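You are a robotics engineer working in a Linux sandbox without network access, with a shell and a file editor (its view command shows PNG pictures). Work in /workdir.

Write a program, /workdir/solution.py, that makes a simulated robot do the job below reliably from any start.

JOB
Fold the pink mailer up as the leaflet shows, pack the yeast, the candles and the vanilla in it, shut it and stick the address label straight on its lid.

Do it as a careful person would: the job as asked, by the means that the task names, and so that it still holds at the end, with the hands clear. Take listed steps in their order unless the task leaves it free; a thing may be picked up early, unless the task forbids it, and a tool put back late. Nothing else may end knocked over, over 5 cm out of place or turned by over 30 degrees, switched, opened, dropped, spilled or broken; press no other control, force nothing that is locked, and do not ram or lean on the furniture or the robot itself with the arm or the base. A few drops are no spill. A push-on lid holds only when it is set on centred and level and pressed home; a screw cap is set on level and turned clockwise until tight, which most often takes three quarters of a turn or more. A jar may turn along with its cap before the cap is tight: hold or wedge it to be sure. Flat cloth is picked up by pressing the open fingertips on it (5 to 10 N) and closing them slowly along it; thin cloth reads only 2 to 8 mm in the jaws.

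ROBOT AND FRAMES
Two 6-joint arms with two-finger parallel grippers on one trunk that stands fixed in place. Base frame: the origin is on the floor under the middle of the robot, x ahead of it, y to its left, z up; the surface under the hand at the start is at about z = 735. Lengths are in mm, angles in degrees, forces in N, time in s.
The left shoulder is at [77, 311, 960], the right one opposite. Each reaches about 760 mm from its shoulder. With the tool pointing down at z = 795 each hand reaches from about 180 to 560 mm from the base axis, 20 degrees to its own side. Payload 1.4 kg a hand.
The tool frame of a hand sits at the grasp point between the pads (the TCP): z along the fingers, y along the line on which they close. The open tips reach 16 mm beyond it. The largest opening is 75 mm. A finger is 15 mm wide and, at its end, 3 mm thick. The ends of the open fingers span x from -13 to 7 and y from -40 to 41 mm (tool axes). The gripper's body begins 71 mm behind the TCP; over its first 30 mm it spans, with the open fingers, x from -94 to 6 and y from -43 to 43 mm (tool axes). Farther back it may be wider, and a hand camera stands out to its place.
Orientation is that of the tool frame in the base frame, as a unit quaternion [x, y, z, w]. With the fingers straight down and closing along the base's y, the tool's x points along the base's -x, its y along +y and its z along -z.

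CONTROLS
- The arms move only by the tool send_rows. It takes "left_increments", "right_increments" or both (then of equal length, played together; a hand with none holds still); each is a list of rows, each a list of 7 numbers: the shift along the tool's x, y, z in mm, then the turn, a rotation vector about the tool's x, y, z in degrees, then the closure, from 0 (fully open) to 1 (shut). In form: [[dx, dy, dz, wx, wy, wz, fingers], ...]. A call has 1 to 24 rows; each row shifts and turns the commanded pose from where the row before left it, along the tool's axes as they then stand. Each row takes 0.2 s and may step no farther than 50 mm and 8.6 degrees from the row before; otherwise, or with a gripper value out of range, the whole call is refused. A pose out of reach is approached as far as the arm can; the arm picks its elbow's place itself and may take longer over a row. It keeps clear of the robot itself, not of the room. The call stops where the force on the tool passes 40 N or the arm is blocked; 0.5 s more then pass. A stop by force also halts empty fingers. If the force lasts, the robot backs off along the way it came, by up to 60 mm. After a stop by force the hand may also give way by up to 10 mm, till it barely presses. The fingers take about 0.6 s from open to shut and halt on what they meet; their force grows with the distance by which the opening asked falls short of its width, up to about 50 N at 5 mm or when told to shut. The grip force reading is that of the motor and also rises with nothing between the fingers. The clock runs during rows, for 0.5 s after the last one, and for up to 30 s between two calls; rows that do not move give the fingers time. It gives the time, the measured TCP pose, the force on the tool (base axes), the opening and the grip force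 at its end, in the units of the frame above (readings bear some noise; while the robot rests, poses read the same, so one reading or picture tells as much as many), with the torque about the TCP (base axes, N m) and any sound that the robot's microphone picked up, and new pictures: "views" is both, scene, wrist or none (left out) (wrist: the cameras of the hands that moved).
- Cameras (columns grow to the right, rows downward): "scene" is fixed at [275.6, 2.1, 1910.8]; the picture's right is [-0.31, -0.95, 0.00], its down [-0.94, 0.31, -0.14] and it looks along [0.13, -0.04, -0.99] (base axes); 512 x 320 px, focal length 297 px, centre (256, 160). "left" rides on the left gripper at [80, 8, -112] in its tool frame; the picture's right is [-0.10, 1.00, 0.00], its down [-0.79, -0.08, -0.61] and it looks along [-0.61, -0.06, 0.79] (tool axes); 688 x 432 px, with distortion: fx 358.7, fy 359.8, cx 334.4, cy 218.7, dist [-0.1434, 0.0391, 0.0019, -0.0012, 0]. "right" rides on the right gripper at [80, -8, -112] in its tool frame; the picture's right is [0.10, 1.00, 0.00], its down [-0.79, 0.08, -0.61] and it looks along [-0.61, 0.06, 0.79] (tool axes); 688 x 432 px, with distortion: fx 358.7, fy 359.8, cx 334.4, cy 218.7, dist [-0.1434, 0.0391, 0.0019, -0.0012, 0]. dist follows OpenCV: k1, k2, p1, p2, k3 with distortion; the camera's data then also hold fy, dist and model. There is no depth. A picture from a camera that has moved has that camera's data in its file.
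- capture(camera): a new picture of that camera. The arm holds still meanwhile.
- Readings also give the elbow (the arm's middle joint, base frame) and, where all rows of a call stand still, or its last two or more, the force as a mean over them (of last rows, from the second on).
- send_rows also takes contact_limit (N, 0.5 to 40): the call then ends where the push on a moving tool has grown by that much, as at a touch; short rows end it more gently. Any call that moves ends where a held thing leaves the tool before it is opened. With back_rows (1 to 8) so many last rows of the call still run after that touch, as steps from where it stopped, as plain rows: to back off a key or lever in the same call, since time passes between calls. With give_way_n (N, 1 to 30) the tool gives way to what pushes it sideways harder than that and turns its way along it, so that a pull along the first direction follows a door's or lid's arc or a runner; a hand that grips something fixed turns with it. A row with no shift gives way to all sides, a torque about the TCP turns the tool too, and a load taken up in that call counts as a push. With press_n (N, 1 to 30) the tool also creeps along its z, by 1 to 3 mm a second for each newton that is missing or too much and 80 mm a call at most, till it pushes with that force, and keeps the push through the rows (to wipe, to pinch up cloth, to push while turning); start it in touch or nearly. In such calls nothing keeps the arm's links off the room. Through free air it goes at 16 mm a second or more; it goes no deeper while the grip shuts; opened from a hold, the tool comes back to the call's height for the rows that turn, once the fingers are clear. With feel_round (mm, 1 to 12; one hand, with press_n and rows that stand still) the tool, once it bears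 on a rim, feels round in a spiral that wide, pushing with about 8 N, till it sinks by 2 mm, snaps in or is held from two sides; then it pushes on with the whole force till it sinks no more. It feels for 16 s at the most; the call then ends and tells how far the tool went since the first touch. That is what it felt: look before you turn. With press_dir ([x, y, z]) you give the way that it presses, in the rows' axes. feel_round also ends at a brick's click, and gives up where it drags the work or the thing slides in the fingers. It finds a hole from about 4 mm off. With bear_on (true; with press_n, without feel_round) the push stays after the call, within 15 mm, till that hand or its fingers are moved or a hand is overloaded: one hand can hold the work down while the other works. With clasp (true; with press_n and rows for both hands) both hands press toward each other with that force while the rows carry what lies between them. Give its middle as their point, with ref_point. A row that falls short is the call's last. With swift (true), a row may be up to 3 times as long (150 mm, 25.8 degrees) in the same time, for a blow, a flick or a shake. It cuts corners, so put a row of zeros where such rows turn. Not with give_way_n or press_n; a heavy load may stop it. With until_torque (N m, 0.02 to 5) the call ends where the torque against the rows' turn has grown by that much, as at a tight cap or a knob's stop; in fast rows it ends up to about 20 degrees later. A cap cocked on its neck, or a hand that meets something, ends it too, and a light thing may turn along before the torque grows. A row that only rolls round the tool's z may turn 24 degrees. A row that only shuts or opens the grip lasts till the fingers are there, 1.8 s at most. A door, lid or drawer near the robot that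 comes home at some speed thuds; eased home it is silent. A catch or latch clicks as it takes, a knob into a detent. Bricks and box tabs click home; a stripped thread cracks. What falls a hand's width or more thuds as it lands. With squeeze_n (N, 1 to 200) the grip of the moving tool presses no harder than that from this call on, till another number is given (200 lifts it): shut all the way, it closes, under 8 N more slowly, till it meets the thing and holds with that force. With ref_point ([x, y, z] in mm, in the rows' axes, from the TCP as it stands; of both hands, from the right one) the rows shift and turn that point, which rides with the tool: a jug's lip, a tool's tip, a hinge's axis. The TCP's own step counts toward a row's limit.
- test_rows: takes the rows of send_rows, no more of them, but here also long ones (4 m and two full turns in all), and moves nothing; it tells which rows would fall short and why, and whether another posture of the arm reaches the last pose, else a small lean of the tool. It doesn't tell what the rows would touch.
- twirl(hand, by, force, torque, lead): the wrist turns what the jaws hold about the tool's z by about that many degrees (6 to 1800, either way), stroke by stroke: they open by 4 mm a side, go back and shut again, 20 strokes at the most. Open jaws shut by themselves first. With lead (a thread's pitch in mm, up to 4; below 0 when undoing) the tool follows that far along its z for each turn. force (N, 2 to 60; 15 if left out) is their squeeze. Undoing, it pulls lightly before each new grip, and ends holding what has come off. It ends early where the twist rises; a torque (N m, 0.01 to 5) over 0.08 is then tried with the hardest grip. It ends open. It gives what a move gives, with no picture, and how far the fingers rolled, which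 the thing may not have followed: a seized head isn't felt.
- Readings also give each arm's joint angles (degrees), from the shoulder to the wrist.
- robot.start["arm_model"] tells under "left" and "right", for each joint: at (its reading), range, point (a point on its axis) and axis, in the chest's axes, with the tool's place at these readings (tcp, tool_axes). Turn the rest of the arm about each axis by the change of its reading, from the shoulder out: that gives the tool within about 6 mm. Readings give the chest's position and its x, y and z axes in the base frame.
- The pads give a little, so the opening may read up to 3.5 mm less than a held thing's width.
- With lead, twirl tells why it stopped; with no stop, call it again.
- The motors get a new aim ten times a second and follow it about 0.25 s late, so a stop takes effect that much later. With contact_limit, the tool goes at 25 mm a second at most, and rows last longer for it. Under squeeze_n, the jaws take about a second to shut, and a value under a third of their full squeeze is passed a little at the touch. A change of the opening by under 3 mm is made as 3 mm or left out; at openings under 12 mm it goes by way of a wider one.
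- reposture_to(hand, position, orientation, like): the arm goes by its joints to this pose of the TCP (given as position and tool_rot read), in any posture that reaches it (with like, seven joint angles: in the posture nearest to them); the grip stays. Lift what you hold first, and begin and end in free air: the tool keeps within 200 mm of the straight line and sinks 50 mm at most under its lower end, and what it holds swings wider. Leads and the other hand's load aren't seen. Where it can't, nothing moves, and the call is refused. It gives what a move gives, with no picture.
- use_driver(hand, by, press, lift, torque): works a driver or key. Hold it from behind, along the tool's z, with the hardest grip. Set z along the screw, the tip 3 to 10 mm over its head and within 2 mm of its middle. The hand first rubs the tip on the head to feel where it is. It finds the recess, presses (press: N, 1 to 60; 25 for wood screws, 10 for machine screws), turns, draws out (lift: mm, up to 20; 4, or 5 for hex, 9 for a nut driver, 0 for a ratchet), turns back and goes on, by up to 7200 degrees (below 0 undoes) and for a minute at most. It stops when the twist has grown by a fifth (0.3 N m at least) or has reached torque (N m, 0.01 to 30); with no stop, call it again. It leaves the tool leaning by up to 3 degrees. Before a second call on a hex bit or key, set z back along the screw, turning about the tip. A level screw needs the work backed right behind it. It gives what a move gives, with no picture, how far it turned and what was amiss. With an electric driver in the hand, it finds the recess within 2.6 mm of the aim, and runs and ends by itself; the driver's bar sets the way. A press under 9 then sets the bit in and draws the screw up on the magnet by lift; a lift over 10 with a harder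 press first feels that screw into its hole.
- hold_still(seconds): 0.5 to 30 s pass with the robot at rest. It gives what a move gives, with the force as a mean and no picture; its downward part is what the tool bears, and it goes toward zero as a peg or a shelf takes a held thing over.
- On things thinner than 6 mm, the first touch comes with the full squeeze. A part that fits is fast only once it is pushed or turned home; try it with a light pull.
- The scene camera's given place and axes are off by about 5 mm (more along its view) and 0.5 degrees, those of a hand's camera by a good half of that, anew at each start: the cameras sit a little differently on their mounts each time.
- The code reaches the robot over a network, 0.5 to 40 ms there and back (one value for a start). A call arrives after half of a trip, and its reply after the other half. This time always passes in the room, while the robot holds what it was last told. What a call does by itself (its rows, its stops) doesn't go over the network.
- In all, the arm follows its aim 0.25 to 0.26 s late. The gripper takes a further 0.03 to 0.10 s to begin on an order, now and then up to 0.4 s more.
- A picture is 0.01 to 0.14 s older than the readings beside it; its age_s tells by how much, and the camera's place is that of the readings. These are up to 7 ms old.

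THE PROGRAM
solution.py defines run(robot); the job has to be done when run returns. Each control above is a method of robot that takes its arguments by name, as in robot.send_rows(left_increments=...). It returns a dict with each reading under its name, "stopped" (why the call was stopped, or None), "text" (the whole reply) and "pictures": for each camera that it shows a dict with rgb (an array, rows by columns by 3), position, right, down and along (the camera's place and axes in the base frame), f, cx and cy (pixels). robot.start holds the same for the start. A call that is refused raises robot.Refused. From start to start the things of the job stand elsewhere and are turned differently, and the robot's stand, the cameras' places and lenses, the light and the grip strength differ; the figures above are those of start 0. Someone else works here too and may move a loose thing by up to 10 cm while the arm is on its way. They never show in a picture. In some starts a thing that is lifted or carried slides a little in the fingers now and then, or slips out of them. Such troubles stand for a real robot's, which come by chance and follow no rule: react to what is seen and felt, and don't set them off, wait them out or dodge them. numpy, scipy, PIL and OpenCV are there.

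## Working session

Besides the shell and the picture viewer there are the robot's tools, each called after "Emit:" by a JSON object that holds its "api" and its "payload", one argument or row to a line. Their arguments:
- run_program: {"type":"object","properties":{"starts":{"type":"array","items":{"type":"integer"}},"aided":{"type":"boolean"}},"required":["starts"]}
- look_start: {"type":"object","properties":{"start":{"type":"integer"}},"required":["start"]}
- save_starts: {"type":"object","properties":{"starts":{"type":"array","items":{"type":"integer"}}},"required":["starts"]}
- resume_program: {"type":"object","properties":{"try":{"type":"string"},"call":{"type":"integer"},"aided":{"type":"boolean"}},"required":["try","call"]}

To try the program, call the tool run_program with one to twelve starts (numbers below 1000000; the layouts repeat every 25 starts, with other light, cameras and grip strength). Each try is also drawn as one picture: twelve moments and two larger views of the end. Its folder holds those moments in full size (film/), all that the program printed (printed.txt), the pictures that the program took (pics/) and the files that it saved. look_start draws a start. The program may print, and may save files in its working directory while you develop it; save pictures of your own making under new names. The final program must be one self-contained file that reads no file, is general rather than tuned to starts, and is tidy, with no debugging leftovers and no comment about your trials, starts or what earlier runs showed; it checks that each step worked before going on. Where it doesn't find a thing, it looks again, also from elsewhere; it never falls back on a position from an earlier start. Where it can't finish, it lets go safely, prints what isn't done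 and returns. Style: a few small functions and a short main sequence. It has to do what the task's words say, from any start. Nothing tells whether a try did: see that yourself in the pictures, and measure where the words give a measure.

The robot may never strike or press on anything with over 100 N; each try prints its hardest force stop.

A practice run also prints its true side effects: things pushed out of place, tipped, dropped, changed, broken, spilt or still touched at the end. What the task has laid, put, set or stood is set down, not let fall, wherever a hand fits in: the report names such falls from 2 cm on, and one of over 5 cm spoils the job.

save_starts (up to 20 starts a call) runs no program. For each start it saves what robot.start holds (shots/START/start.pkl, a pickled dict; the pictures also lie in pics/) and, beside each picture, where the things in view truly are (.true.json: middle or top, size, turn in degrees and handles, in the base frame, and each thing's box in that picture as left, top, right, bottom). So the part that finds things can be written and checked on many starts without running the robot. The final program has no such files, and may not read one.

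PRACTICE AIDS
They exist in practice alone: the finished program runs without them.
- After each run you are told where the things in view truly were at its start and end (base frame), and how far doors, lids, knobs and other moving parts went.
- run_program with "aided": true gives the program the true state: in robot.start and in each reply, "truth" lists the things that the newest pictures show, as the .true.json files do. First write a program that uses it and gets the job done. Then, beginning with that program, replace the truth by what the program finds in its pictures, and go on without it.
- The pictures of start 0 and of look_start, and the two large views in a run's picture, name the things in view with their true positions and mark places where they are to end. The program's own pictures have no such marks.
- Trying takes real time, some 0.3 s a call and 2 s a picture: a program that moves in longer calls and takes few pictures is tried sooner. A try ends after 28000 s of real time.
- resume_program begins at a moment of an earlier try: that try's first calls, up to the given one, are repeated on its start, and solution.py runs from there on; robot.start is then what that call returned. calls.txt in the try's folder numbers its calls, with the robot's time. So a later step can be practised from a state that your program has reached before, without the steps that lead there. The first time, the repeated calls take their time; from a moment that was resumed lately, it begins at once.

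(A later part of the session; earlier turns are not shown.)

Emit:
{"api": "run_program", "payload": {
  "starts": [100,101,112,1187,1063,1011,1016,1024,1010,1054,1022,1023],
  "aided": true
}}

```text
start 100: the program ran to its end; ended at 1565 s after 996 calls; force stops 0; side effects: none; picture: runs/104_start100/film.png
truly, at the start (base frame, mm): pink mailer middle [450.0, -136.0, 736.0], turned -52.0 degrees; yeast middle [465.0, 204.0, 745.0], turned 171.0 degrees; pink mailer inside top [454.0, -133.0, 738.0], turned -52.0 degrees; candles middle [534.0, 195.0, 744.0], turned -178.0 degrees; vanilla middle [336.0, 235.0, 744.0], turned 178.0 degrees; address label middle [385.0, -446.0, 810.0], turned -125.0 degrees; pink mailer left front ear middle [300.0, -97.0, 736.0], turned to -0.0 degrees (shut 90.0, open 0.0); pink mailer front wall middle [375.0, -195.0, 736.0], turned to 0.0 degrees (shut 90.0, open 0.0); pink mailer left outer wall middle [369.0, -31.0, 736.0], turned to 0.0 degrees (shut 90.0, open 0.0); pink mailer left wall top middle [345.0, -1.0, 736.0], turned to 0.0 degrees (shut 90.0, open 0.0); pink mailer left inner wall middle [322.0, 28.0, 736.0], turned to 0.0 degrees (shut 90.0, open 0.0); pink mailer right front ear middle [451.0, -291.0, 736.0], turned to -0.0 degrees (shut 90.0, open 0.0); pink mailer left back ear middle [450.0, 19.0, 736.0], turned to 0.0 degrees (shut 90.0, open 0.0); pink mailer back wall middle [526.0, -77.0, 736.0], turned to -0.0 degrees (shut 90.0, open 0.0); pink mailer right outer wall middle [532.0, -241.0, 736.0], turned to 0.0 degrees (shut 90.0, open 0.0); pink mailer right wall top middle [555.0, -270.0, 736.0], turned to 0.0 degrees (shut 90.0, open 0.0)
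truly, at the end (base frame, mm): pink mailer middle [459.0, -28.0, 736.0], turned -69.0 degrees; address label middle [467.0, -48.0, 805.0], turned -69.0 degrees; label feeder middle [418.0, -470.0, 772.0], turned -125.0 degrees
truly, parts that move: pink mailer left front ear turns from 90 (shut) to 0 (open) degrees: -0 at the start, -27.9 to 154.7 on the way, 89.5 at the end; pink mailer front wall turns from 90 (shut) to 0 (open) degrees: 0 at the start, 0 to 146.8 on the way, 89.3 at the end; pink mailer left outer wall turns from 90 (shut) to 0 (open) degrees: 0 at the start, 0 to 90.5 on the way, 89.6 at the end; pink mailer left wall top turns from 90 (shut) to 0 (open) degrees: 0 at the start, 0 to 91.8 on the way, 89.6 at the end; pink mailer left inner wall turns from 90 (shut) to 0 (open) degrees: 0 at the start, 0 to 137.5 on the way, 89.8 at the end; pink mailer right front ear turns from 90 (shut) to 0 (open) degrees: -0 at the start, -27.9 to 155.1 on the way, 89.5 at the end; pink mailer left back ear turns from 90 (shut) to 0 (open) degrees: 0 at the start, -1.7 to 155.5 on the way, 89.6 at the end; pink mailer back wall turns from 90 (shut) to 0 (open) degrees: -0 at the start, -0 to 111.2 on the way, 91.1 at the end

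start 101: the program ran to its end; ended at 1474 s after 966 calls; force stops 1, the hardest at 40 N; side effects: none; picture: runs/104_start101/film.png
truly, at the start (base frame, mm): pink mailer middle [391.0, -69.0, 736.0], turned -83.0 degrees; yeast middle [578.0, 170.0, 745.0], turned 99.0 degrees; pink mailer inside top [395.0, -68.0, 738.0], turned -83.0 degrees; candles middle [449.0, 262.0, 744.0], turned 11.0 degrees; vanilla middle [396.0, 413.0, 744.0], turned -90.0 degrees; address label middle [490.0, -453.0, 810.0], turned -80.0 degrees; pink mailer left inner wall middle [367.0, 138.0, 736.0], turned to 0.0 degrees (shut 90.0, open 0.0); pink mailer left wall top middle [372.0, 101.0, 736.0], turned to 0.0 degrees (shut 90.0, open 0.0); pink mailer left front ear middle [283.0, 42.0, 736.0], turned to -0.0 degrees (shut 90.0, open 0.0); pink mailer left outer wall middle [376.0, 63.0, 736.0], turned to 0.0 degrees (shut 90.0, open 0.0); pink mailer right inner wall middle [415.0, -276.0, 736.0], turned to 0.0 degrees (shut 90.0, open 0.0); label feeder middle [530.0, -446.0, 772.0], turned -80.0 degrees; pink mailer right front ear middle [311.0, -202.0, 736.0], turned to -0.0 degrees (shut 90.0, open 0.0); pink mailer right wall top middle [411.0, -239.0, 736.0], turned to 0.0 degrees (shut 90.0, open 0.0); pink mailer left back ear middle [471.0, 64.0, 736.0], turned to 0.0 degrees (shut 90.0, open 0.0); pink mailer right outer wall middle [407.0, -201.0, 736.0], turned to 0.0 degrees (shut 90.0, open 0.0)
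truly, at the end (base frame, mm): pink mailer middle [471.0, -20.0, 736.0], turned -70.0 degrees; address label middle [483.0, -39.0, 805.0], turned -70.0 degrees; label feeder middle [530.0, -446.0, 772.0], turned -80.0 degrees
truly, parts that move: pink mailer left inner wall turns from 90 (shut) to 0 (open) degrees: 0 at the start, 0 to 137.1 on the way, 88.9 at the end; pink mailer left wall top turns from 90 (shut) to 0 (open) degrees: 0 at the start, 0 to 93.1 on the way, 90.5 at the end; pink mailer left front ear turns from 90 (shut) to 0 (open) degrees: -0 at the start, -24.5 to 155.1 on the way, 89.5 at the end; pink mailer left outer wall turns from 90 (shut) to 0 (open) degrees: 0 at the start, 0 to 90.5 on the way, 89.6 at the end; pink mailer right inner wall turns from 90 (shut) to 0 (open) degrees: 0 at the start, 0 to 137 on the way, 87.8 at the end; pink mailer right front ear turns from 90 (shut) to 0 (open) degrees: -0 at the start, -24.5 to 155.3 on the way, 89.5 at the end; pink mailer right wall top turns from 90 (shut) to 0 (open) degrees: 0 at the start, 0 to 92.5 on the way, 91.6 at the end; pink mailer left back ear turns from 90 (shut) to 0 (open) degrees: 0 at the start, -1.8 to 153.1 on the way, 89.6 at the end

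start 112: the program ran to its end; ended at 1999 s after 1151 calls; force stops 0; side effects: none; picture: runs/104_start112/film.png
truly, at the start (base frame, mm): pink mailer middle [447.0, -50.0, 736.0], turned 119.0 degrees; yeast middle [507.0, 299.0, 745.0], turned -166.0 degrees; pink mailer inside top [444.0, -52.0, 738.0], turned 119.0 degrees; candles middle [430.0, 240.0, 744.0], turned -8.0 degrees; vanilla middle [379.0, 360.0, 744.0], turned 115.0 degrees; address label middle [318.0, -480.0, 810.0], turned -104.0 degrees; pink mailer lid middle [280.0, -142.0, 736.0], turned to 0.0 degrees (shut 90.0, open 0.0); pink mailer right inner wall middle [347.0, 132.0, 736.0], turned to 0.0 degrees (shut 90.0, open 0.0); pink mailer back wall middle [363.0, -97.0, 736.0], turned to -0.0 degrees (shut 90.0, open 0.0); pink mailer right wall top middle [365.0, 100.0, 736.0], turned to 0.0 degrees (shut 90.0, open 0.0); pink mailer left lid wing middle [334.0, -241.0, 736.0], turned to 0.0 degrees (shut 90.0, open 0.0); pink mailer right outer wall middle [383.0, 66.0, 736.0], turned to 0.0 degrees (shut 90.0, open 0.0); pink mailer right lid wing middle [225.0, -43.0, 736.0], turned to 0.0 degrees (shut 90.0, open 0.0); pink mailer tuck flap middle [201.0, -186.0, 736.0], turned to -0.0 degrees (shut 90.0, open 0.0); pink mailer right back ear middle [305.0, 12.0, 736.0], turned to 0.0 degrees (shut 90.0, open 0.0); pink mailer left back ear middle [423.0, -203.0, 736.0], turned to 0.0 degrees (shut 90.0, open 0.0)
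truly, at the end (base frame, mm): pink mailer middle [461.0, -31.0, 736.0], turned -67.0 degrees; address label middle [469.0, -53.0, 805.0], turned -68.0 degrees; label feeder middle [357.0, -490.0, 772.0], turned -104.0 degrees
truly, parts that move: pink mailer lid turns from 90 (shut) to 0 (open) degrees: 0 at the start, -34.9 to 91.5 on the way, 91.1 at the end; pink mailer right inner wall turns from 90 (shut) to 0 (open) degrees: 0 at the start, 0 to 137.4 on the way, 87.8 at the end; pink mailer back wall turns from 90 (shut) to 0 (open) degrees: -0 at the start, -0 to 110.8 on the way, 91.1 at the end; pink mailer right wall top turns from 90 (shut) to 0 (open) degrees: 0 at the start, 0 to 92.4 on the way, 91.6 at the end; pink mailer left lid wing turns from 90 (shut) to 0 (open) degrees: 0 at the start, 0 to 160.3 on the way, 90.1 at the end; pink mailer right outer wall turns from 90 (shut) to 0 (open) degrees: 0 at the start, -1.3 to 90.5 on the way, 89.6 at the end; pink mailer right lid wing turns from 90 (shut) to 0 (open) degrees: 0 at the start, 0 to 159.6 on the way, 89.4 at the end; pink mailer tuck flap turns from 90 (shut) to 0 (open) degrees: -0 at the start, -0.1 to 119.6 on the way, 88.5 at the end

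start 1187: the program ran to its end; ended at 2347 s after 1330 calls; force stops 0; side effects: none; picture: runs/104_start1187/film.png
truly, at the start (base frame, mm): pink mailer middle [447.0, -50.0, 736.0], turned 119.0 degrees; yeast middle [507.0, 299.0, 745.0], turned -166.0 degrees; pink mailer inside top [444.0, -52.0, 738.0], turned 119.0 degrees; candles middle [430.0, 240.0, 744.0], turned -8.0 degrees; vanilla middle [379.0, 360.0, 744.0], turned 115.0 degrees; address label middle [318.0, -480.0, 810.0], turned -104.0 degrees; pink mailer lid middle [280.0, -142.0, 736.0], turned to 0.0 degrees (shut 90.0, open 0.0); pink mailer right lid wing middle [225.0, -43.0, 736.0], turned to 0.0 degrees (shut 90.0, open 0.0); pink mailer back wall middle [363.0, -97.0, 736.0], turned to -0.0 degrees (shut 90.0, open 0.0); pink mailer tuck flap middle [201.0, -186.0, 736.0], turned to -0.0 degrees (shut 90.0, open 0.0); pink mailer right inner wall middle [347.0, 132.0, 736.0], turned to 0.0 degrees (shut 90.0, open 0.0); pink mailer right back ear middle [305.0, 12.0, 736.0], turned to 0.0 degrees (shut 90.0, open 0.0); pink mailer right wall top middle [365.0, 100.0, 736.0], turned to 0.0 degrees (shut 90.0, open 0.0); pink mailer right outer wall middle [383.0, 66.0, 736.0], turned to 0.0 degrees (shut 90.0, open 0.0); pink mailer left lid wing middle [334.0, -241.0, 736.0], turned to 0.0 degrees (shut 90.0, open 0.0); pink mailer left back ear middle [423.0, -203.0, 736.0], turned to 0.0 degrees (shut 90.0, open 0.0)
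truly, at the end (base frame, mm): pink mailer middle [466.0, -25.0, 736.0], turned -65.0 degrees; address label middle [474.0, -40.0, 805.0], turned -65.0 degrees; label feeder middle [357.0, -490.0, 772.0], turned -104.0 degrees
truly, parts that move: pink mailer lid turns from 90 (shut) to 0 (open) degrees: 0 at the start, -34.4 to 91.5 on the way, 91.1 at the end; pink mailer right lid wing turns from 90 (shut) to 0 (open) degrees: 0 at the start, -0.1 to 160.3 on the way, 89.2 at the end; pink mailer back wall turns from 90 (shut) to 0 (open) degrees: -0 at the start, -0 to 111 on the way, 91.1 at the end; pink mailer tuck flap turns from 90 (shut) to 0 (open) degrees: -0 at the start, -0 to 118.9 on the way, 88.5 at the end; pink mailer right inner wall turns from 90 (shut) to 0 (open) degrees: 0 at the start, 0 to 136.1 on the way, 87.7 at the end; pink mailer right back ear turns from 90 (shut) to 0 (open) degrees: 0 at the start, -6.6 to 154.6 on the way, 89.6 at the end; pink mailer right wall top turns from 90 (shut) to 0 (open) degrees: 0 at the start, 0 to 92.8 on the way, 91.7 at the end; pink mailer right outer wall turns from 90 (shut) to 0 (open) degrees: 0 at the start, -0.1 to 90.5 on the way, 89.6 at the end

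start 1063: the program ran to its end; ended at 1823 s after 1057 calls; force stops 1, the hardest at 80 N; side effects: none; picture: runs/104_start1063/film.png
truly, at the start (base frame, mm): pink mailer middle [372.0, -216.0, 736.0], turned -63.0 degrees; yeast middle [324.0, 123.0, 745.0], turned 178.0 degrees; pink mailer inside top [376.0, -214.0, 738.0], turned -63.0 degrees; candles middle [503.0, 85.0, 744.0], turned 140.0 degrees; vanilla middle [411.0, 217.0, 744.0], turned 141.0 degrees; address label middle [526.0, -568.0, 810.0], turned -94.0 degrees; pink mailer front wall middle [287.0, -259.0, 736.0], turned to 0.0 degrees (shut 90.0, open 0.0); pink mailer left inner wall middle [277.0, -30.0, 736.0], turned to 0.0 degrees (shut 90.0, open 0.0); pink mailer left wall top middle [294.0, -63.0, 736.0], turned to 0.0 degrees (shut 90.0, open 0.0); pink mailer right front ear middle [344.0, -368.0, 736.0], turned to -0.0 degrees (shut 90.0, open 0.0); pink mailer left front ear middle [232.0, -150.0, 736.0], turned to -0.0 degrees (shut 90.0, open 0.0); pink mailer left outer wall middle [312.0, -97.0, 736.0], turned to 0.0 degrees (shut 90.0, open 0.0); pink mailer right outer wall middle [433.0, -334.0, 736.0], turned to 0.0 degrees (shut 90.0, open 0.0); pink mailer left back ear middle [401.0, -63.0, 736.0], turned to 0.0 degrees (shut 90.0, open 0.0); pink mailer right wall top middle [450.0, -368.0, 736.0], turned to 0.0 degrees (shut 90.0, open 0.0); pink mailer back wall middle [458.0, -172.0, 736.0], turned to -0.0 degrees (shut 90.0, open 0.0)
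truly, at the end (base frame, mm): pink mailer middle [345.0, -135.0, 736.0], turned -93.0 degrees; yeast middle [515.0, 286.0, 745.0], turned -88.0 degrees; pink mailer inside top [349.0, -135.0, 738.0], turned -93.0 degrees; candles middle [615.0, 287.0, 744.0], turned 90.0 degrees; address label middle [526.0, -568.0, 810.0], turned -94.0 degrees; pink mailer left outer wall middle [350.0, -36.0, 771.0], turned to 89.6 degrees (shut 90.0, open 0.0); pink mailer left inner wall middle [349.0, -44.0, 772.0], turned to 89.4 degrees (shut 90.0, open 0.0); pink mailer left wall top middle [350.0, -40.0, 806.0], turned to 90.0 degrees (shut 90.0, open 0.0); pink mailer left back ear middle [383.0, -42.0, 770.0], turned to 89.5 degrees (shut 90.0, open 0.0); pink mailer front wall middle [283.0, -132.0, 771.0], turned to 89.4 degrees (shut 90.0, open 0.0); pink mailer back wall middle [406.0, -138.0, 771.0], turned to 89.8 degrees (shut 90.0, open 0.0); pink mailer left lid wing middle [412.0, -25.0, 866.0], turned to 0.0 degrees (shut 90.0, open 0.0); pink mailer lid middle [407.0, -138.0, 865.0], turned to 0.0 degrees (shut 90.0, open 0.0); pink mailer right inner wall middle [340.0, -226.0, 772.0], turned to 90.7 degrees (shut 90.0, open 0.0); pink mailer right outer wall middle [340.0, -233.0, 771.0], turned to 89.6 degrees (shut 90.0, open 0.0); pink mailer right wall top middle [340.0, -230.0, 806.0], turned to 88.7 degrees (shut 90.0, open 0.0)
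truly, parts that move: pink mailer front wall turns from 90 (shut) to 0 (open) degrees: 0 at the start, 0 to 144.8 on the way, 89.4 at the end; pink mailer left inner wall turns from 90 (shut) to 0 (open) degrees: 0 at the start, 0 to 137.3 on the way, 89.4 at the end; pink mailer left wall top turns from 90 (shut) to 0 (open) degrees: 0 at the start, -0.4 to 94.8 on the way, 90 at the end; pink mailer right front ear turns from 90 (shut) to 0 (open) degrees: -0 at the start, -22.9 to 154.8 on the way, 89.5 at the end; pink mailer left front ear turns from 90 (shut) to 0 (open) degrees: -0 at the start, -22.9 to 154.8 on the way, 89.5 at the end; pink mailer left outer wall turns from 90 (shut) to 0 (open) degrees: 0 at the start, -0.1 to 90.5 on the way, 89.6 at the end; pink mailer right outer wall turns from 90 (shut) to 0 (open) degrees: 0 at the start, -1.7 to 90.5 on the way, 89.6 at the end; pink mailer left back ear turns from 90 (shut) to 0 (open) degrees: 0 at the start, -1.7 to 153.6 on the way, 89.5 at the end
FAILED lock the right wall stopped in row 2 (left hand): the force on the tool passed its limit at 80 N (the readings are from after the stop); the commanded pose is now the measured one

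start 1011: the program ran to its end; ended at 1845 s after 1055 calls; force stops 1, the hardest at 40 N; side effects: none; picture: runs/104_start1011/film.png
truly, at the start (base frame, mm): pink mailer middle [397.0, -89.0, 736.0], turned -116.0 degrees; yeast middle [420.0, 229.0, 745.0], turned 170.0 degrees; pink mailer inside top [401.0, -91.0, 738.0], turned -116.0 degrees; candles middle [587.0, 216.0, 744.0], turned 68.0 degrees; vanilla middle [386.0, 410.0, 744.0], turned -99.0 degrees; address label middle [536.0, -382.0, 810.0], turned -97.0 degrees; pink mailer front wall middle [311.0, -47.0, 736.0], turned to 0.0 degrees (shut 90.0, open 0.0); pink mailer right front ear middle [258.0, -157.0, 736.0], turned to -0.0 degrees (shut 90.0, open 0.0); pink mailer right outer wall middle [338.0, -208.0, 736.0], turned to 0.0 degrees (shut 90.0, open 0.0); pink mailer right wall top middle [322.0, -242.0, 736.0], turned to 0.0 degrees (shut 90.0, open 0.0); pink mailer left front ear middle [366.0, 63.0, 736.0], turned to -0.0 degrees (shut 90.0, open 0.0); pink mailer back wall middle [483.0, -131.0, 736.0], turned to -0.0 degrees (shut 90.0, open 0.0); pink mailer right inner wall middle [305.0, -276.0, 736.0], turned to 0.0 degrees (shut 90.0, open 0.0); pink mailer right back ear middle [428.0, -241.0, 736.0], turned to 0.0 degrees (shut 90.0, open 0.0); pink mailer left outer wall middle [456.0, 30.0, 736.0], turned to 0.0 degrees (shut 90.0, open 0.0); pink mailer left wall top middle [472.0, 64.0, 736.0], turned to 0.0 degrees (shut 90.0, open 0.0)
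truly, at the end (base frame, mm): pink mailer middle [438.0, 13.0, 736.0], turned -98.0 degrees; yeast middle [448.0, 65.0, 748.0], turned -98.0 degrees; pink mailer inside top [442.0, 13.0, 738.0], turned -98.0 degrees; candles middle [438.0, -47.0, 747.0], turned 85.0 degrees; vanilla middle [440.0, 8.0, 747.0], turned -97.0 degrees; address label middle [536.0, -382.0, 810.0], turned -97.0 degrees; pink mailer right wall top middle [425.0, -81.0, 805.0], turned to 91.5 degrees (shut 90.0, open 0.0); pink mailer right lid wing middle [499.0, -109.0, 864.0], turned to 0.0 degrees (shut 90.0, open 0.0); pink mailer right outer wall middle [425.0, -84.0, 771.0], turned to 89.6 degrees (shut 90.0, open 0.0); pink mailer right inner wall middle [426.0, -77.0, 771.0], turned to 87.9 degrees (shut 90.0, open 0.0); pink mailer right back ear middle [459.0, -86.0, 770.0], turned to 89.5 degrees (shut 90.0, open 0.0); pink mailer tuck flap middle [504.0, 4.0, 940.0], turned to 67.7 degrees (shut 90.0, open 0.0); pink mailer front wall middle [377.0, 21.0, 771.0], turned to 90.2 degrees (shut 90.0, open 0.0); pink mailer lid middle [514.0, 3.0, 864.0], turned to -14.2 degrees (shut 90.0, open 0.0); label feeder middle [576.0, -387.0, 772.0], turned -97.0 degrees; pink mailer back wall middle [499.0, 5.0, 771.0], turned to 89.6 degrees (shut 90.0, open 0.0)
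truly, parts that move: pink mailer front wall turns from 90 (shut) to 0 (open) degrees: 0 at the start, 0 to 146.1 on the way, 90.2 at the end; pink mailer right front ear turns from 90 (shut) to 0 (open) degrees: -0 at the start, -26.6 to 155 on the way, 89.5 at the end; pink mailer right outer wall turns from 90 (shut) to 0 (open) degrees: 0 at the start, 0 to 90.5 on the way, 89.6 at the end; pink mailer right wall top turns from 90 (shut) to 0 (open) degrees: 0 at the start, -0.1 to 92.5 on the way, 91.5 at the end; pink mailer left front ear turns from 90 (shut) to 0 (open) degrees: -0 at the start, -26.6 to 155.1 on the way, 89.5 at the end; pink mailer back wall turns from 90 (shut) to 0 (open) degrees: -0 at the start, -0 to 111 on the way, 89.6 at the end; pink mailer right inner wall turns from 90 (shut) to 0 (open) degrees: 0 at the start, 0 to 139.2 on the way, 87.9 at the end; pink mailer right back ear turns from 90 (shut) to 0 (open) degrees: 0 at the start, -1.6 to 154.1 on the way, 89.5 at the end
FAILED fold the left wing the fold stays at 1 degrees

start 1016: the program ran to its end; ended at 1432 s after 927 calls; force stops 0; side effects: none; picture: runs/104_start1016/film.png
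truly, at the start (base frame, mm): pink mailer middle [423.0, -97.0, 736.0], turned -66.0 degrees; yeast middle [325.0, 271.0, 745.0], turned 148.0 degrees; pink mailer inside top [426.0, -95.0, 738.0], turned -66.0 degrees; candles middle [470.0, 403.0, 744.0], turned -42.0 degrees; vanilla middle [480.0, 281.0, 744.0], turned -64.0 degrees; address label middle [447.0, -411.0, 810.0], turned -126.0 degrees; pink mailer left front ear middle [286.0, -23.0, 736.0], turned to -0.0 degrees (shut 90.0, open 0.0); pink mailer front wall middle [335.0, -136.0, 736.0], turned to 0.0 degrees (shut 90.0, open 0.0); pink mailer left outer wall middle [368.0, 25.0, 736.0], turned to 0.0 degrees (shut 90.0, open 0.0); pink mailer left wall top middle [353.0, 59.0, 736.0], turned to 0.0 degrees (shut 90.0, open 0.0); pink mailer left inner wall middle [337.0, 93.0, 736.0], turned to 0.0 degrees (shut 90.0, open 0.0); pink mailer left back ear middle [459.0, 54.0, 736.0], turned to 0.0 degrees (shut 90.0, open 0.0); pink mailer back wall middle [510.0, -57.0, 736.0], turned to -0.0 degrees (shut 90.0, open 0.0); pink mailer right front ear middle [386.0, -247.0, 736.0], turned to -0.0 degrees (shut 90.0, open 0.0); pink mailer right outer wall middle [477.0, -218.0, 736.0], turned to 0.0 degrees (shut 90.0, open 0.0); pink mailer right wall top middle [492.0, -252.0, 736.0], turned to 0.0 degrees (shut 90.0, open 0.0)
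truly, at the end (base frame, mm): pink mailer middle [462.0, -5.0, 736.0], turned -66.0 degrees; address label middle [468.0, -22.0, 805.0], turned -66.0 degrees; label feeder middle [480.0, -435.0, 772.0], turned -126.0 degrees
truly, parts that move: pink mailer left front ear turns from 90 (shut) to 0 (open) degrees: -0 at the start, -25.1 to 154.8 on the way, 89.5 at the end; pink mailer front wall turns from 90 (shut) to 0 (open) degrees: 0 at the start, 0 to 145.6 on the way, 89.3 at the end; pink mailer left outer wall turns from 90 (shut) to 0 (open) degrees: 0 at the start, -0.1 to 90.5 on the way, 89.6 at the end; pink mailer left wall top turns from 90 (shut) to 0 (open) degrees: 0 at the start, 0 to 93 on the way, 90.9 at the end; pink mailer left inner wall turns from 90 (shut) to 0 (open) degrees: 0 at the start, 0 to 136.7 on the way, 88.6 at the end; pink mailer left back ear turns from 90 (shut) to 0 (open) degrees: 0 at the start, -1.5 to 156.9 on the way, 89.6 at the end; pink mailer back wall turns from 90 (shut) to 0 (open) degrees: -0 at the start, -0 to 110.2 on the way, 91 at the end; pink mailer right front ear turns from 90 (shut) to 0 (open) degrees: -0 at the start, -25.1 to 156 on the way, 89.5 at the end

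start 1024: the program ran to its end; ended at 1577 s after 1004 calls; force stops 0; side effects: none; picture: runs/104_start1024/film.png
truly, at the start (base frame, mm): pink mailer middle [341.0, -194.0, 736.0], turned -97.0 degrees; yeast middle [484.0, 104.0, 745.0], turned -133.0 degrees; pink mailer inside top [345.0, -194.0, 738.0], turned -97.0 degrees; candles middle [503.0, 339.0, 744.0], turned 47.0 degrees; vanilla middle [477.0, 223.0, 744.0], turned -43.0 degrees; address label middle [464.0, -554.0, 810.0], turned -53.0 degrees; pink mailer front wall middle [246.0, -183.0, 736.0], turned to 0.0 degrees (shut 90.0, open 0.0); pink mailer left front ear middle [261.0, -61.0, 736.0], turned to -0.0 degrees (shut 90.0, open 0.0); pink mailer left outer wall middle [357.0, -62.0, 736.0], turned to 0.0 degrees (shut 90.0, open 0.0); pink mailer back wall middle [436.0, -205.0, 736.0], turned to -0.0 degrees (shut 90.0, open 0.0); pink mailer right front ear middle [232.0, -304.0, 736.0], turned to -0.0 degrees (shut 90.0, open 0.0); pink mailer left wall top middle [361.0, -24.0, 736.0], turned to 0.0 degrees (shut 90.0, open 0.0); pink mailer right outer wall middle [325.0, -326.0, 736.0], turned to 0.0 degrees (shut 90.0, open 0.0); pink mailer left back ear middle [449.0, -83.0, 736.0], turned to 0.0 degrees (shut 90.0, open 0.0); pink mailer left inner wall middle [365.0, 13.0, 736.0], turned to 0.0 degrees (shut 90.0, open 0.0); pink mailer right wall top middle [321.0, -364.0, 736.0], turned to 0.0 degrees (shut 90.0, open 0.0)
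truly, at the end (base frame, mm): pink mailer middle [455.0, -27.0, 736.0], turned -67.0 degrees; address label middle [466.0, -48.0, 805.0], turned -68.0 degrees; label feeder middle [496.0, -529.0, 772.0], turned -53.0 degrees
truly, parts that move: pink mailer front wall turns from 90 (shut) to 0 (open) degrees: 0 at the start, -0.1 to 144.4 on the way, 89.3 at the end; pink mailer left front ear turns from 90 (shut) to 0 (open) degrees: -0 at the start, -21.5 to 155.5 on the way, 89.5 at the end; pink mailer left outer wall turns from 90 (shut) to 0 (open) degrees: 0 at the start, 0 to 90.5 on the way, 89.6 at the end; pink mailer back wall turns from 90 (shut) to 0 (open) degrees: -0 at the start, -0 to 110.7 on the way, 91.1 at the end; pink mailer right front ear turns from 90 (shut) to 0 (open) degrees: -0 at the start, -21.5 to 154.1 on the way, 89.5 at the end; pink mailer left wall top turns from 90 (shut) to 0 (open) degrees: 0 at the start, -0.1 to 92.2 on the way, 90 at the end; pink mailer right outer wall turns from 90 (shut) to 0 (open) degrees: 0 at the start, -0.6 to 90.5 on the way, 89.6 at the end; pink mailer left back ear turns from 90 (shut) to 0 (open) degrees: 0 at the start, -1.7 to 156.9 on the way, 89.6 at the end

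start 1010: the program ran to its end; ended at 1566 s after 1003 calls; force stops 0; side effects: none; picture: runs/104_start1010/film.png
truly, at the start (base frame, mm): pink mailer middle [457.0, -227.0, 736.0], turned 28.0 degrees; yeast middle [320.0, 173.0, 745.0], turned -141.0 degrees; pink mailer inside top [455.0, -223.0, 738.0], turned 28.0 degrees; candles middle [419.0, 194.0, 744.0], turned 1.0 degrees; vanilla middle [576.0, 197.0, 744.0], turned 154.0 degrees; address label middle [385.0, -492.0, 810.0], turned -118.0 degrees; pink mailer left back ear middle [305.0, -201.0, 736.0], turned to 0.0 degrees (shut 90.0, open 0.0); pink mailer left outer wall middle [340.0, -290.0, 736.0], turned to 0.0 degrees (shut 90.0, open 0.0); pink mailer left wall top middle [307.0, -308.0, 736.0], turned to 0.0 degrees (shut 90.0, open 0.0); pink mailer left inner wall middle [274.0, -325.0, 736.0], turned to 0.0 degrees (shut 90.0, open 0.0); pink mailer left lid wing middle [268.0, -112.0, 736.0], turned to 0.0 degrees (shut 90.0, open 0.0); pink mailer back wall middle [412.0, -142.0, 736.0], turned to -0.0 degrees (shut 90.0, open 0.0); pink mailer left front ear middle [394.0, -368.0, 736.0], turned to -0.0 degrees (shut 90.0, open 0.0); pink mailer lid middle [367.0, -59.0, 736.0], turned to -0.0 degrees (shut 90.0, open 0.0); pink mailer front wall middle [503.0, -311.0, 736.0], turned to 0.0 degrees (shut 90.0, open 0.0); label feeder middle [421.0, -511.0, 772.0], turned -118.0 degrees
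truly, at the end (base frame, mm): pink mailer middle [452.0, -39.0, 736.0], turned -68.0 degrees; address label middle [463.0, -60.0, 805.0], turned -69.0 degrees; label feeder middle [421.0, -511.0, 772.0], turned -118.0 degrees
truly, parts that move: pink mailer left back ear turns from 90 (shut) to 0 (open) degrees: 0 at the start, -1.6 to 153.5 on the way, 89.6 at the end; pink mailer left outer wall turns from 90 (shut) to 0 (open) degrees: 0 at the start, 0 to 90.5 on the way, 89.6 at the end; pink mailer left wall top turns from 90 (shut) to 0 (open) degrees: 0 at the start, 0 to 92.3 on the way, 90.1 at the end; pink mailer left inner wall turns from 90 (shut) to 0 (open) degrees: 0 at the start, 0 to 137.9 on the way, 89.3 at the end; pink mailer left lid wing turns from 90 (shut) to 0 (open) degrees: 0 at the start, 0 to 160.4 on the way, 90.5 at the end; pink mailer back wall turns from 90 (shut) to 0 (open) degrees: -0 at the start, -0 to 111.1 on the way, 91 at the end; pink mailer left front ear turns from 90 (shut) to 0 (open) degrees: -0 at the start, -27.1 to 155 on the way, 89.5 at the end; pink mailer lid turns from 90 (shut) to 0 (open) degrees: -0 at the start, -31.1 to 91.5 on the way, 91.2 at the end

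start 1054: the program ran to its end; ended at 1513 s after 972 calls; force stops 0; side effects: none; picture: runs/104_start1054/film.png
truly, at the start (base frame, mm): pink mailer middle [399.0, -134.0, 736.0], turned -99.0 degrees; yeast middle [363.0, 223.0, 745.0], turned 1.0 degrees; pink mailer inside top [403.0, -135.0, 738.0], turned -99.0 degrees; candles middle [603.0, 79.0, 744.0], turned 158.0 degrees; vanilla middle [546.0, 172.0, 744.0], turned -99.0 degrees; address label middle [614.0, -447.0, 810.0], turned -73.0 degrees; pink mailer right front ear middle [286.0, -240.0, 736.0], turned to 0.0 degrees (shut 90.0, open 0.0); pink mailer front wall middle [305.0, -119.0, 736.0], turned to 0.0 degrees (shut 90.0, open 0.0); pink mailer right outer wall middle [378.0, -266.0, 736.0], turned to 0.0 degrees (shut 90.0, open 0.0); pink mailer right wall top middle [372.0, -303.0, 736.0], turned to 0.0 degrees (shut 90.0, open 0.0); pink mailer right inner wall middle [366.0, -340.0, 736.0], turned to 0.0 degrees (shut 90.0, open 0.0); pink mailer left front ear middle [325.0, 2.0, 736.0], turned to 0.0 degrees (shut 90.0, open 0.0); pink mailer right back ear middle [473.0, -270.0, 736.0], turned to 0.0 degrees (shut 90.0, open 0.0); pink mailer back wall middle [494.0, -150.0, 736.0], turned to -0.0 degrees (shut 90.0, open 0.0); pink mailer left outer wall middle [420.0, -3.0, 736.0], turned to 0.0 degrees (shut 90.0, open 0.0); pink mailer left wall top middle [426.0, 34.0, 736.0], turned to 0.0 degrees (shut 90.0, open 0.0)
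truly, at the end (base frame, mm): pink mailer middle [457.0, -3.0, 736.0], turned -67.0 degrees; address label middle [468.0, -25.0, 805.0], turned -68.0 degrees
truly, parts that move: pink mailer right front ear turns from 90 (shut) to 0 (open) degrees: 0 at the start, -27.9 to 154.8 on the way, 89.5 at the end; pink mailer front wall turns from 90 (shut) to 0 (open) degrees: 0 at the start, 0 to 146.5 on the way, 89.3 at the end; pink mailer right outer wall turns from 90 (shut) to 0 (open) degrees: 0 at the start, -1.6 to 90.5 on the way, 89.6 at the end; pink mailer right wall top turns from 90 (shut) to 0 (open) degrees: 0 at the start, -0.1 to 92.8 on the way, 91.7 at the end; pink mailer right inner wall turns from 90 (shut) to 0 (open) degrees: 0 at the start, 0 to 137.8 on the way, 87.7 at the end; pink mailer left front ear turns from 90 (shut) to 0 (open) degrees: 0 at the start, -27.9 to 154.5 on the way, 89.5 at the end; pink mailer right back ear turns from 90 (shut) to 0 (open) degrees: 0 at the start, -1.4 to 155.7 on the way, 89.6 at the end; pink mailer back wall turns from 90 (shut) to 0 (open) degrees: -0 at the start, -0 to 111.3 on the way, 91.1 at the end

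start 1022: the program ran to its end; ended at 1493 s after 966 calls; force stops 0; side effects: none; picture: runs/104_start1022/film.png
truly, at the start (base frame, mm): pink mailer middle [303.0, -134.0, 736.0], turned -104.0 degrees; yeast middle [331.0, 208.0, 745.0], turned 154.0 degrees; pink mailer inside top [307.0, -135.0, 738.0], turned -104.0 degrees; candles middle [554.0, 47.0, 744.0], turned -40.0 degrees; vanilla middle [438.0, 194.0, 744.0], turned 15.0 degrees; address label middle [448.0, -524.0, 810.0], turned -112.0 degrees; pink mailer right outer wall middle [270.0, -263.0, 736.0], turned to 0.0 degrees (shut 90.0, open 0.0); pink mailer right back ear middle [364.0, -276.0, 736.0], turned to 0.0 degrees (shut 90.0, open 0.0); pink mailer right wall top middle [260.0, -300.0, 736.0], turned to 0.0 degrees (shut 90.0, open 0.0); pink mailer back wall middle [396.0, -158.0, 736.0], turned to -0.0 degrees (shut 90.0, open 0.0); pink mailer right inner wall middle [251.0, -336.0, 736.0], turned to 0.0 degrees (shut 90.0, open 0.0); pink mailer right front ear middle [180.0, -229.0, 736.0], turned to -0.0 degrees (shut 90.0, open 0.0); pink mailer right lid wing middle [459.0, -291.0, 736.0], turned to 0.0 degrees (shut 90.0, open 0.0); pink mailer front wall middle [210.0, -110.0, 736.0], turned to 0.0 degrees (shut 90.0, open 0.0); pink mailer lid middle [487.0, -181.0, 736.0], turned to -0.0 degrees (shut 90.0, open 0.0); pink mailer left back ear middle [425.0, -39.0, 736.0], turned to 0.0 degrees (shut 90.0, open 0.0)
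truly, at the end (base frame, mm): pink mailer middle [469.0, -32.0, 736.0], turned -67.0 degrees; address label middle [481.0, -52.0, 805.0], turned -67.0 degrees; label feeder middle [486.0, -539.0, 772.0], turned -112.0 degrees
truly, parts that move: pink mailer right outer wall turns from 90 (shut) to 0 (open) degrees: 0 at the start, -1 to 90.5 on the way, 89.6 at the end; pink mailer right back ear turns from 90 (shut) to 0 (open) degrees: 0 at the start, -1.4 to 153.1 on the way, 89.6 at the end; pink mailer right wall top turns from 90 (shut) to 0 (open) degrees: 0 at the start, -0.1 to 92.3 on the way, 91.3 at the end; pink mailer back wall turns from 90 (shut) to 0 (open) degrees: -0 at the start, -0 to 111.7 on the way, 91.1 at the end; pink mailer right inner wall turns from 90 (shut) to 0 (open) degrees: 0 at the start, 0 to 138 on the way, 88.1 at the end; pink mailer right front ear turns from 90 (shut) to 0 (open) degrees: -0 at the start, -16.2 to 155.5 on the way, 89.5 at the end; pink mailer right lid wing turns from 90 (shut) to 0 (open) degrees: 0 at the start, 0 to 158.8 on the way, 89.2 at the end; pink mailer front wall turns from 90 (shut) to 0 (open) degrees: 0 at the start, 0 to 142.3 on the way, 89.3 at the end

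start 1023: the program ran to its end; ended at 1503 s after 973 calls; force stops 0; side effects: none; picture: runs/104_start1023/film.png
truly, at the start (base frame, mm): pink mailer middle [410.0, -183.0, 736.0], turned -104.0 degrees; yeast middle [331.0, 130.0, 745.0], turned 25.0 degrees; pink mailer inside top [414.0, -184.0, 738.0], turned -104.0 degrees; candles middle [594.0, 62.0, 744.0], turned -138.0 degrees; vanilla middle [476.0, 150.0, 744.0], turned -73.0 degrees; address label middle [566.0, -504.0, 810.0], turned -70.0 degrees; pink mailer front wall middle [317.0, -160.0, 736.0], turned to 0.0 degrees (shut 90.0, open 0.0); pink mailer right front ear middle [288.0, -279.0, 736.0], turned to -0.0 degrees (shut 90.0, open 0.0); pink mailer right outer wall middle [378.0, -312.0, 736.0], turned to 0.0 degrees (shut 90.0, open 0.0); pink mailer left front ear middle [348.0, -41.0, 736.0], turned to -0.0 degrees (shut 90.0, open 0.0); pink mailer right wall top middle [369.0, -349.0, 736.0], turned to 0.0 degrees (shut 90.0, open 0.0); pink mailer left outer wall middle [442.0, -54.0, 736.0], turned to 0.0 degrees (shut 90.0, open 0.0); pink mailer right inner wall middle [360.0, -385.0, 736.0], turned to 0.0 degrees (shut 90.0, open 0.0); pink mailer back wall middle [503.0, -207.0, 736.0], turned to -0.0 degrees (shut 90.0, open 0.0); pink mailer right back ear middle [472.0, -325.0, 736.0], turned to 0.0 degrees (shut 90.0, open 0.0); pink mailer left wall top middle [452.0, -18.0, 736.0], turned to 0.0 degrees (shut 90.0, open 0.0)
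truly, at the end (base frame, mm): pink mailer middle [458.0, -34.0, 736.0], turned -70.0 degrees; address label middle [469.0, -57.0, 805.0], turned -71.0 degrees
truly, parts that move: pink mailer front wall turns from 90 (shut) to 0 (open) degrees: 0 at the start, -0.5 to 146.4 on the way, 89.3 at the end; pink mailer right front ear turns from 90 (shut) to 0 (open) degrees: -0 at the start, -27.7 to 154.8 on the way, 89.5 at the end; pink mailer right outer wall turns from 90 (shut) to 0 (open) degrees: 0 at the start, -0.6 to 90.5 on the way, 89.6 at the end; pink mailer left front ear turns from 90 (shut) to 0 (open) degrees: -0 at the start, -27.7 to 154.9 on the way, 89.5 at the end; pink mailer right wall top turns from 90 (shut) to 0 (open) degrees: 0 at the start, 0 to 93.1 on the way, 91.8 at the end; pink mailer left outer wall turns from 90 (shut) to 0 (open) degrees: 0 at the start, 0 to 90.5 on the way, 89.6 at the end; pink mailer right inner wall turns from 90 (shut) to 0 (open) degrees: 0 at the start, -0.1 to 137.1 on the way, 87.6 at the end; pink mailer back wall turns from 90 (shut) to 0 (open) degrees: -0 at the start, -0 to 111.1 on the way, 91 at the end
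```

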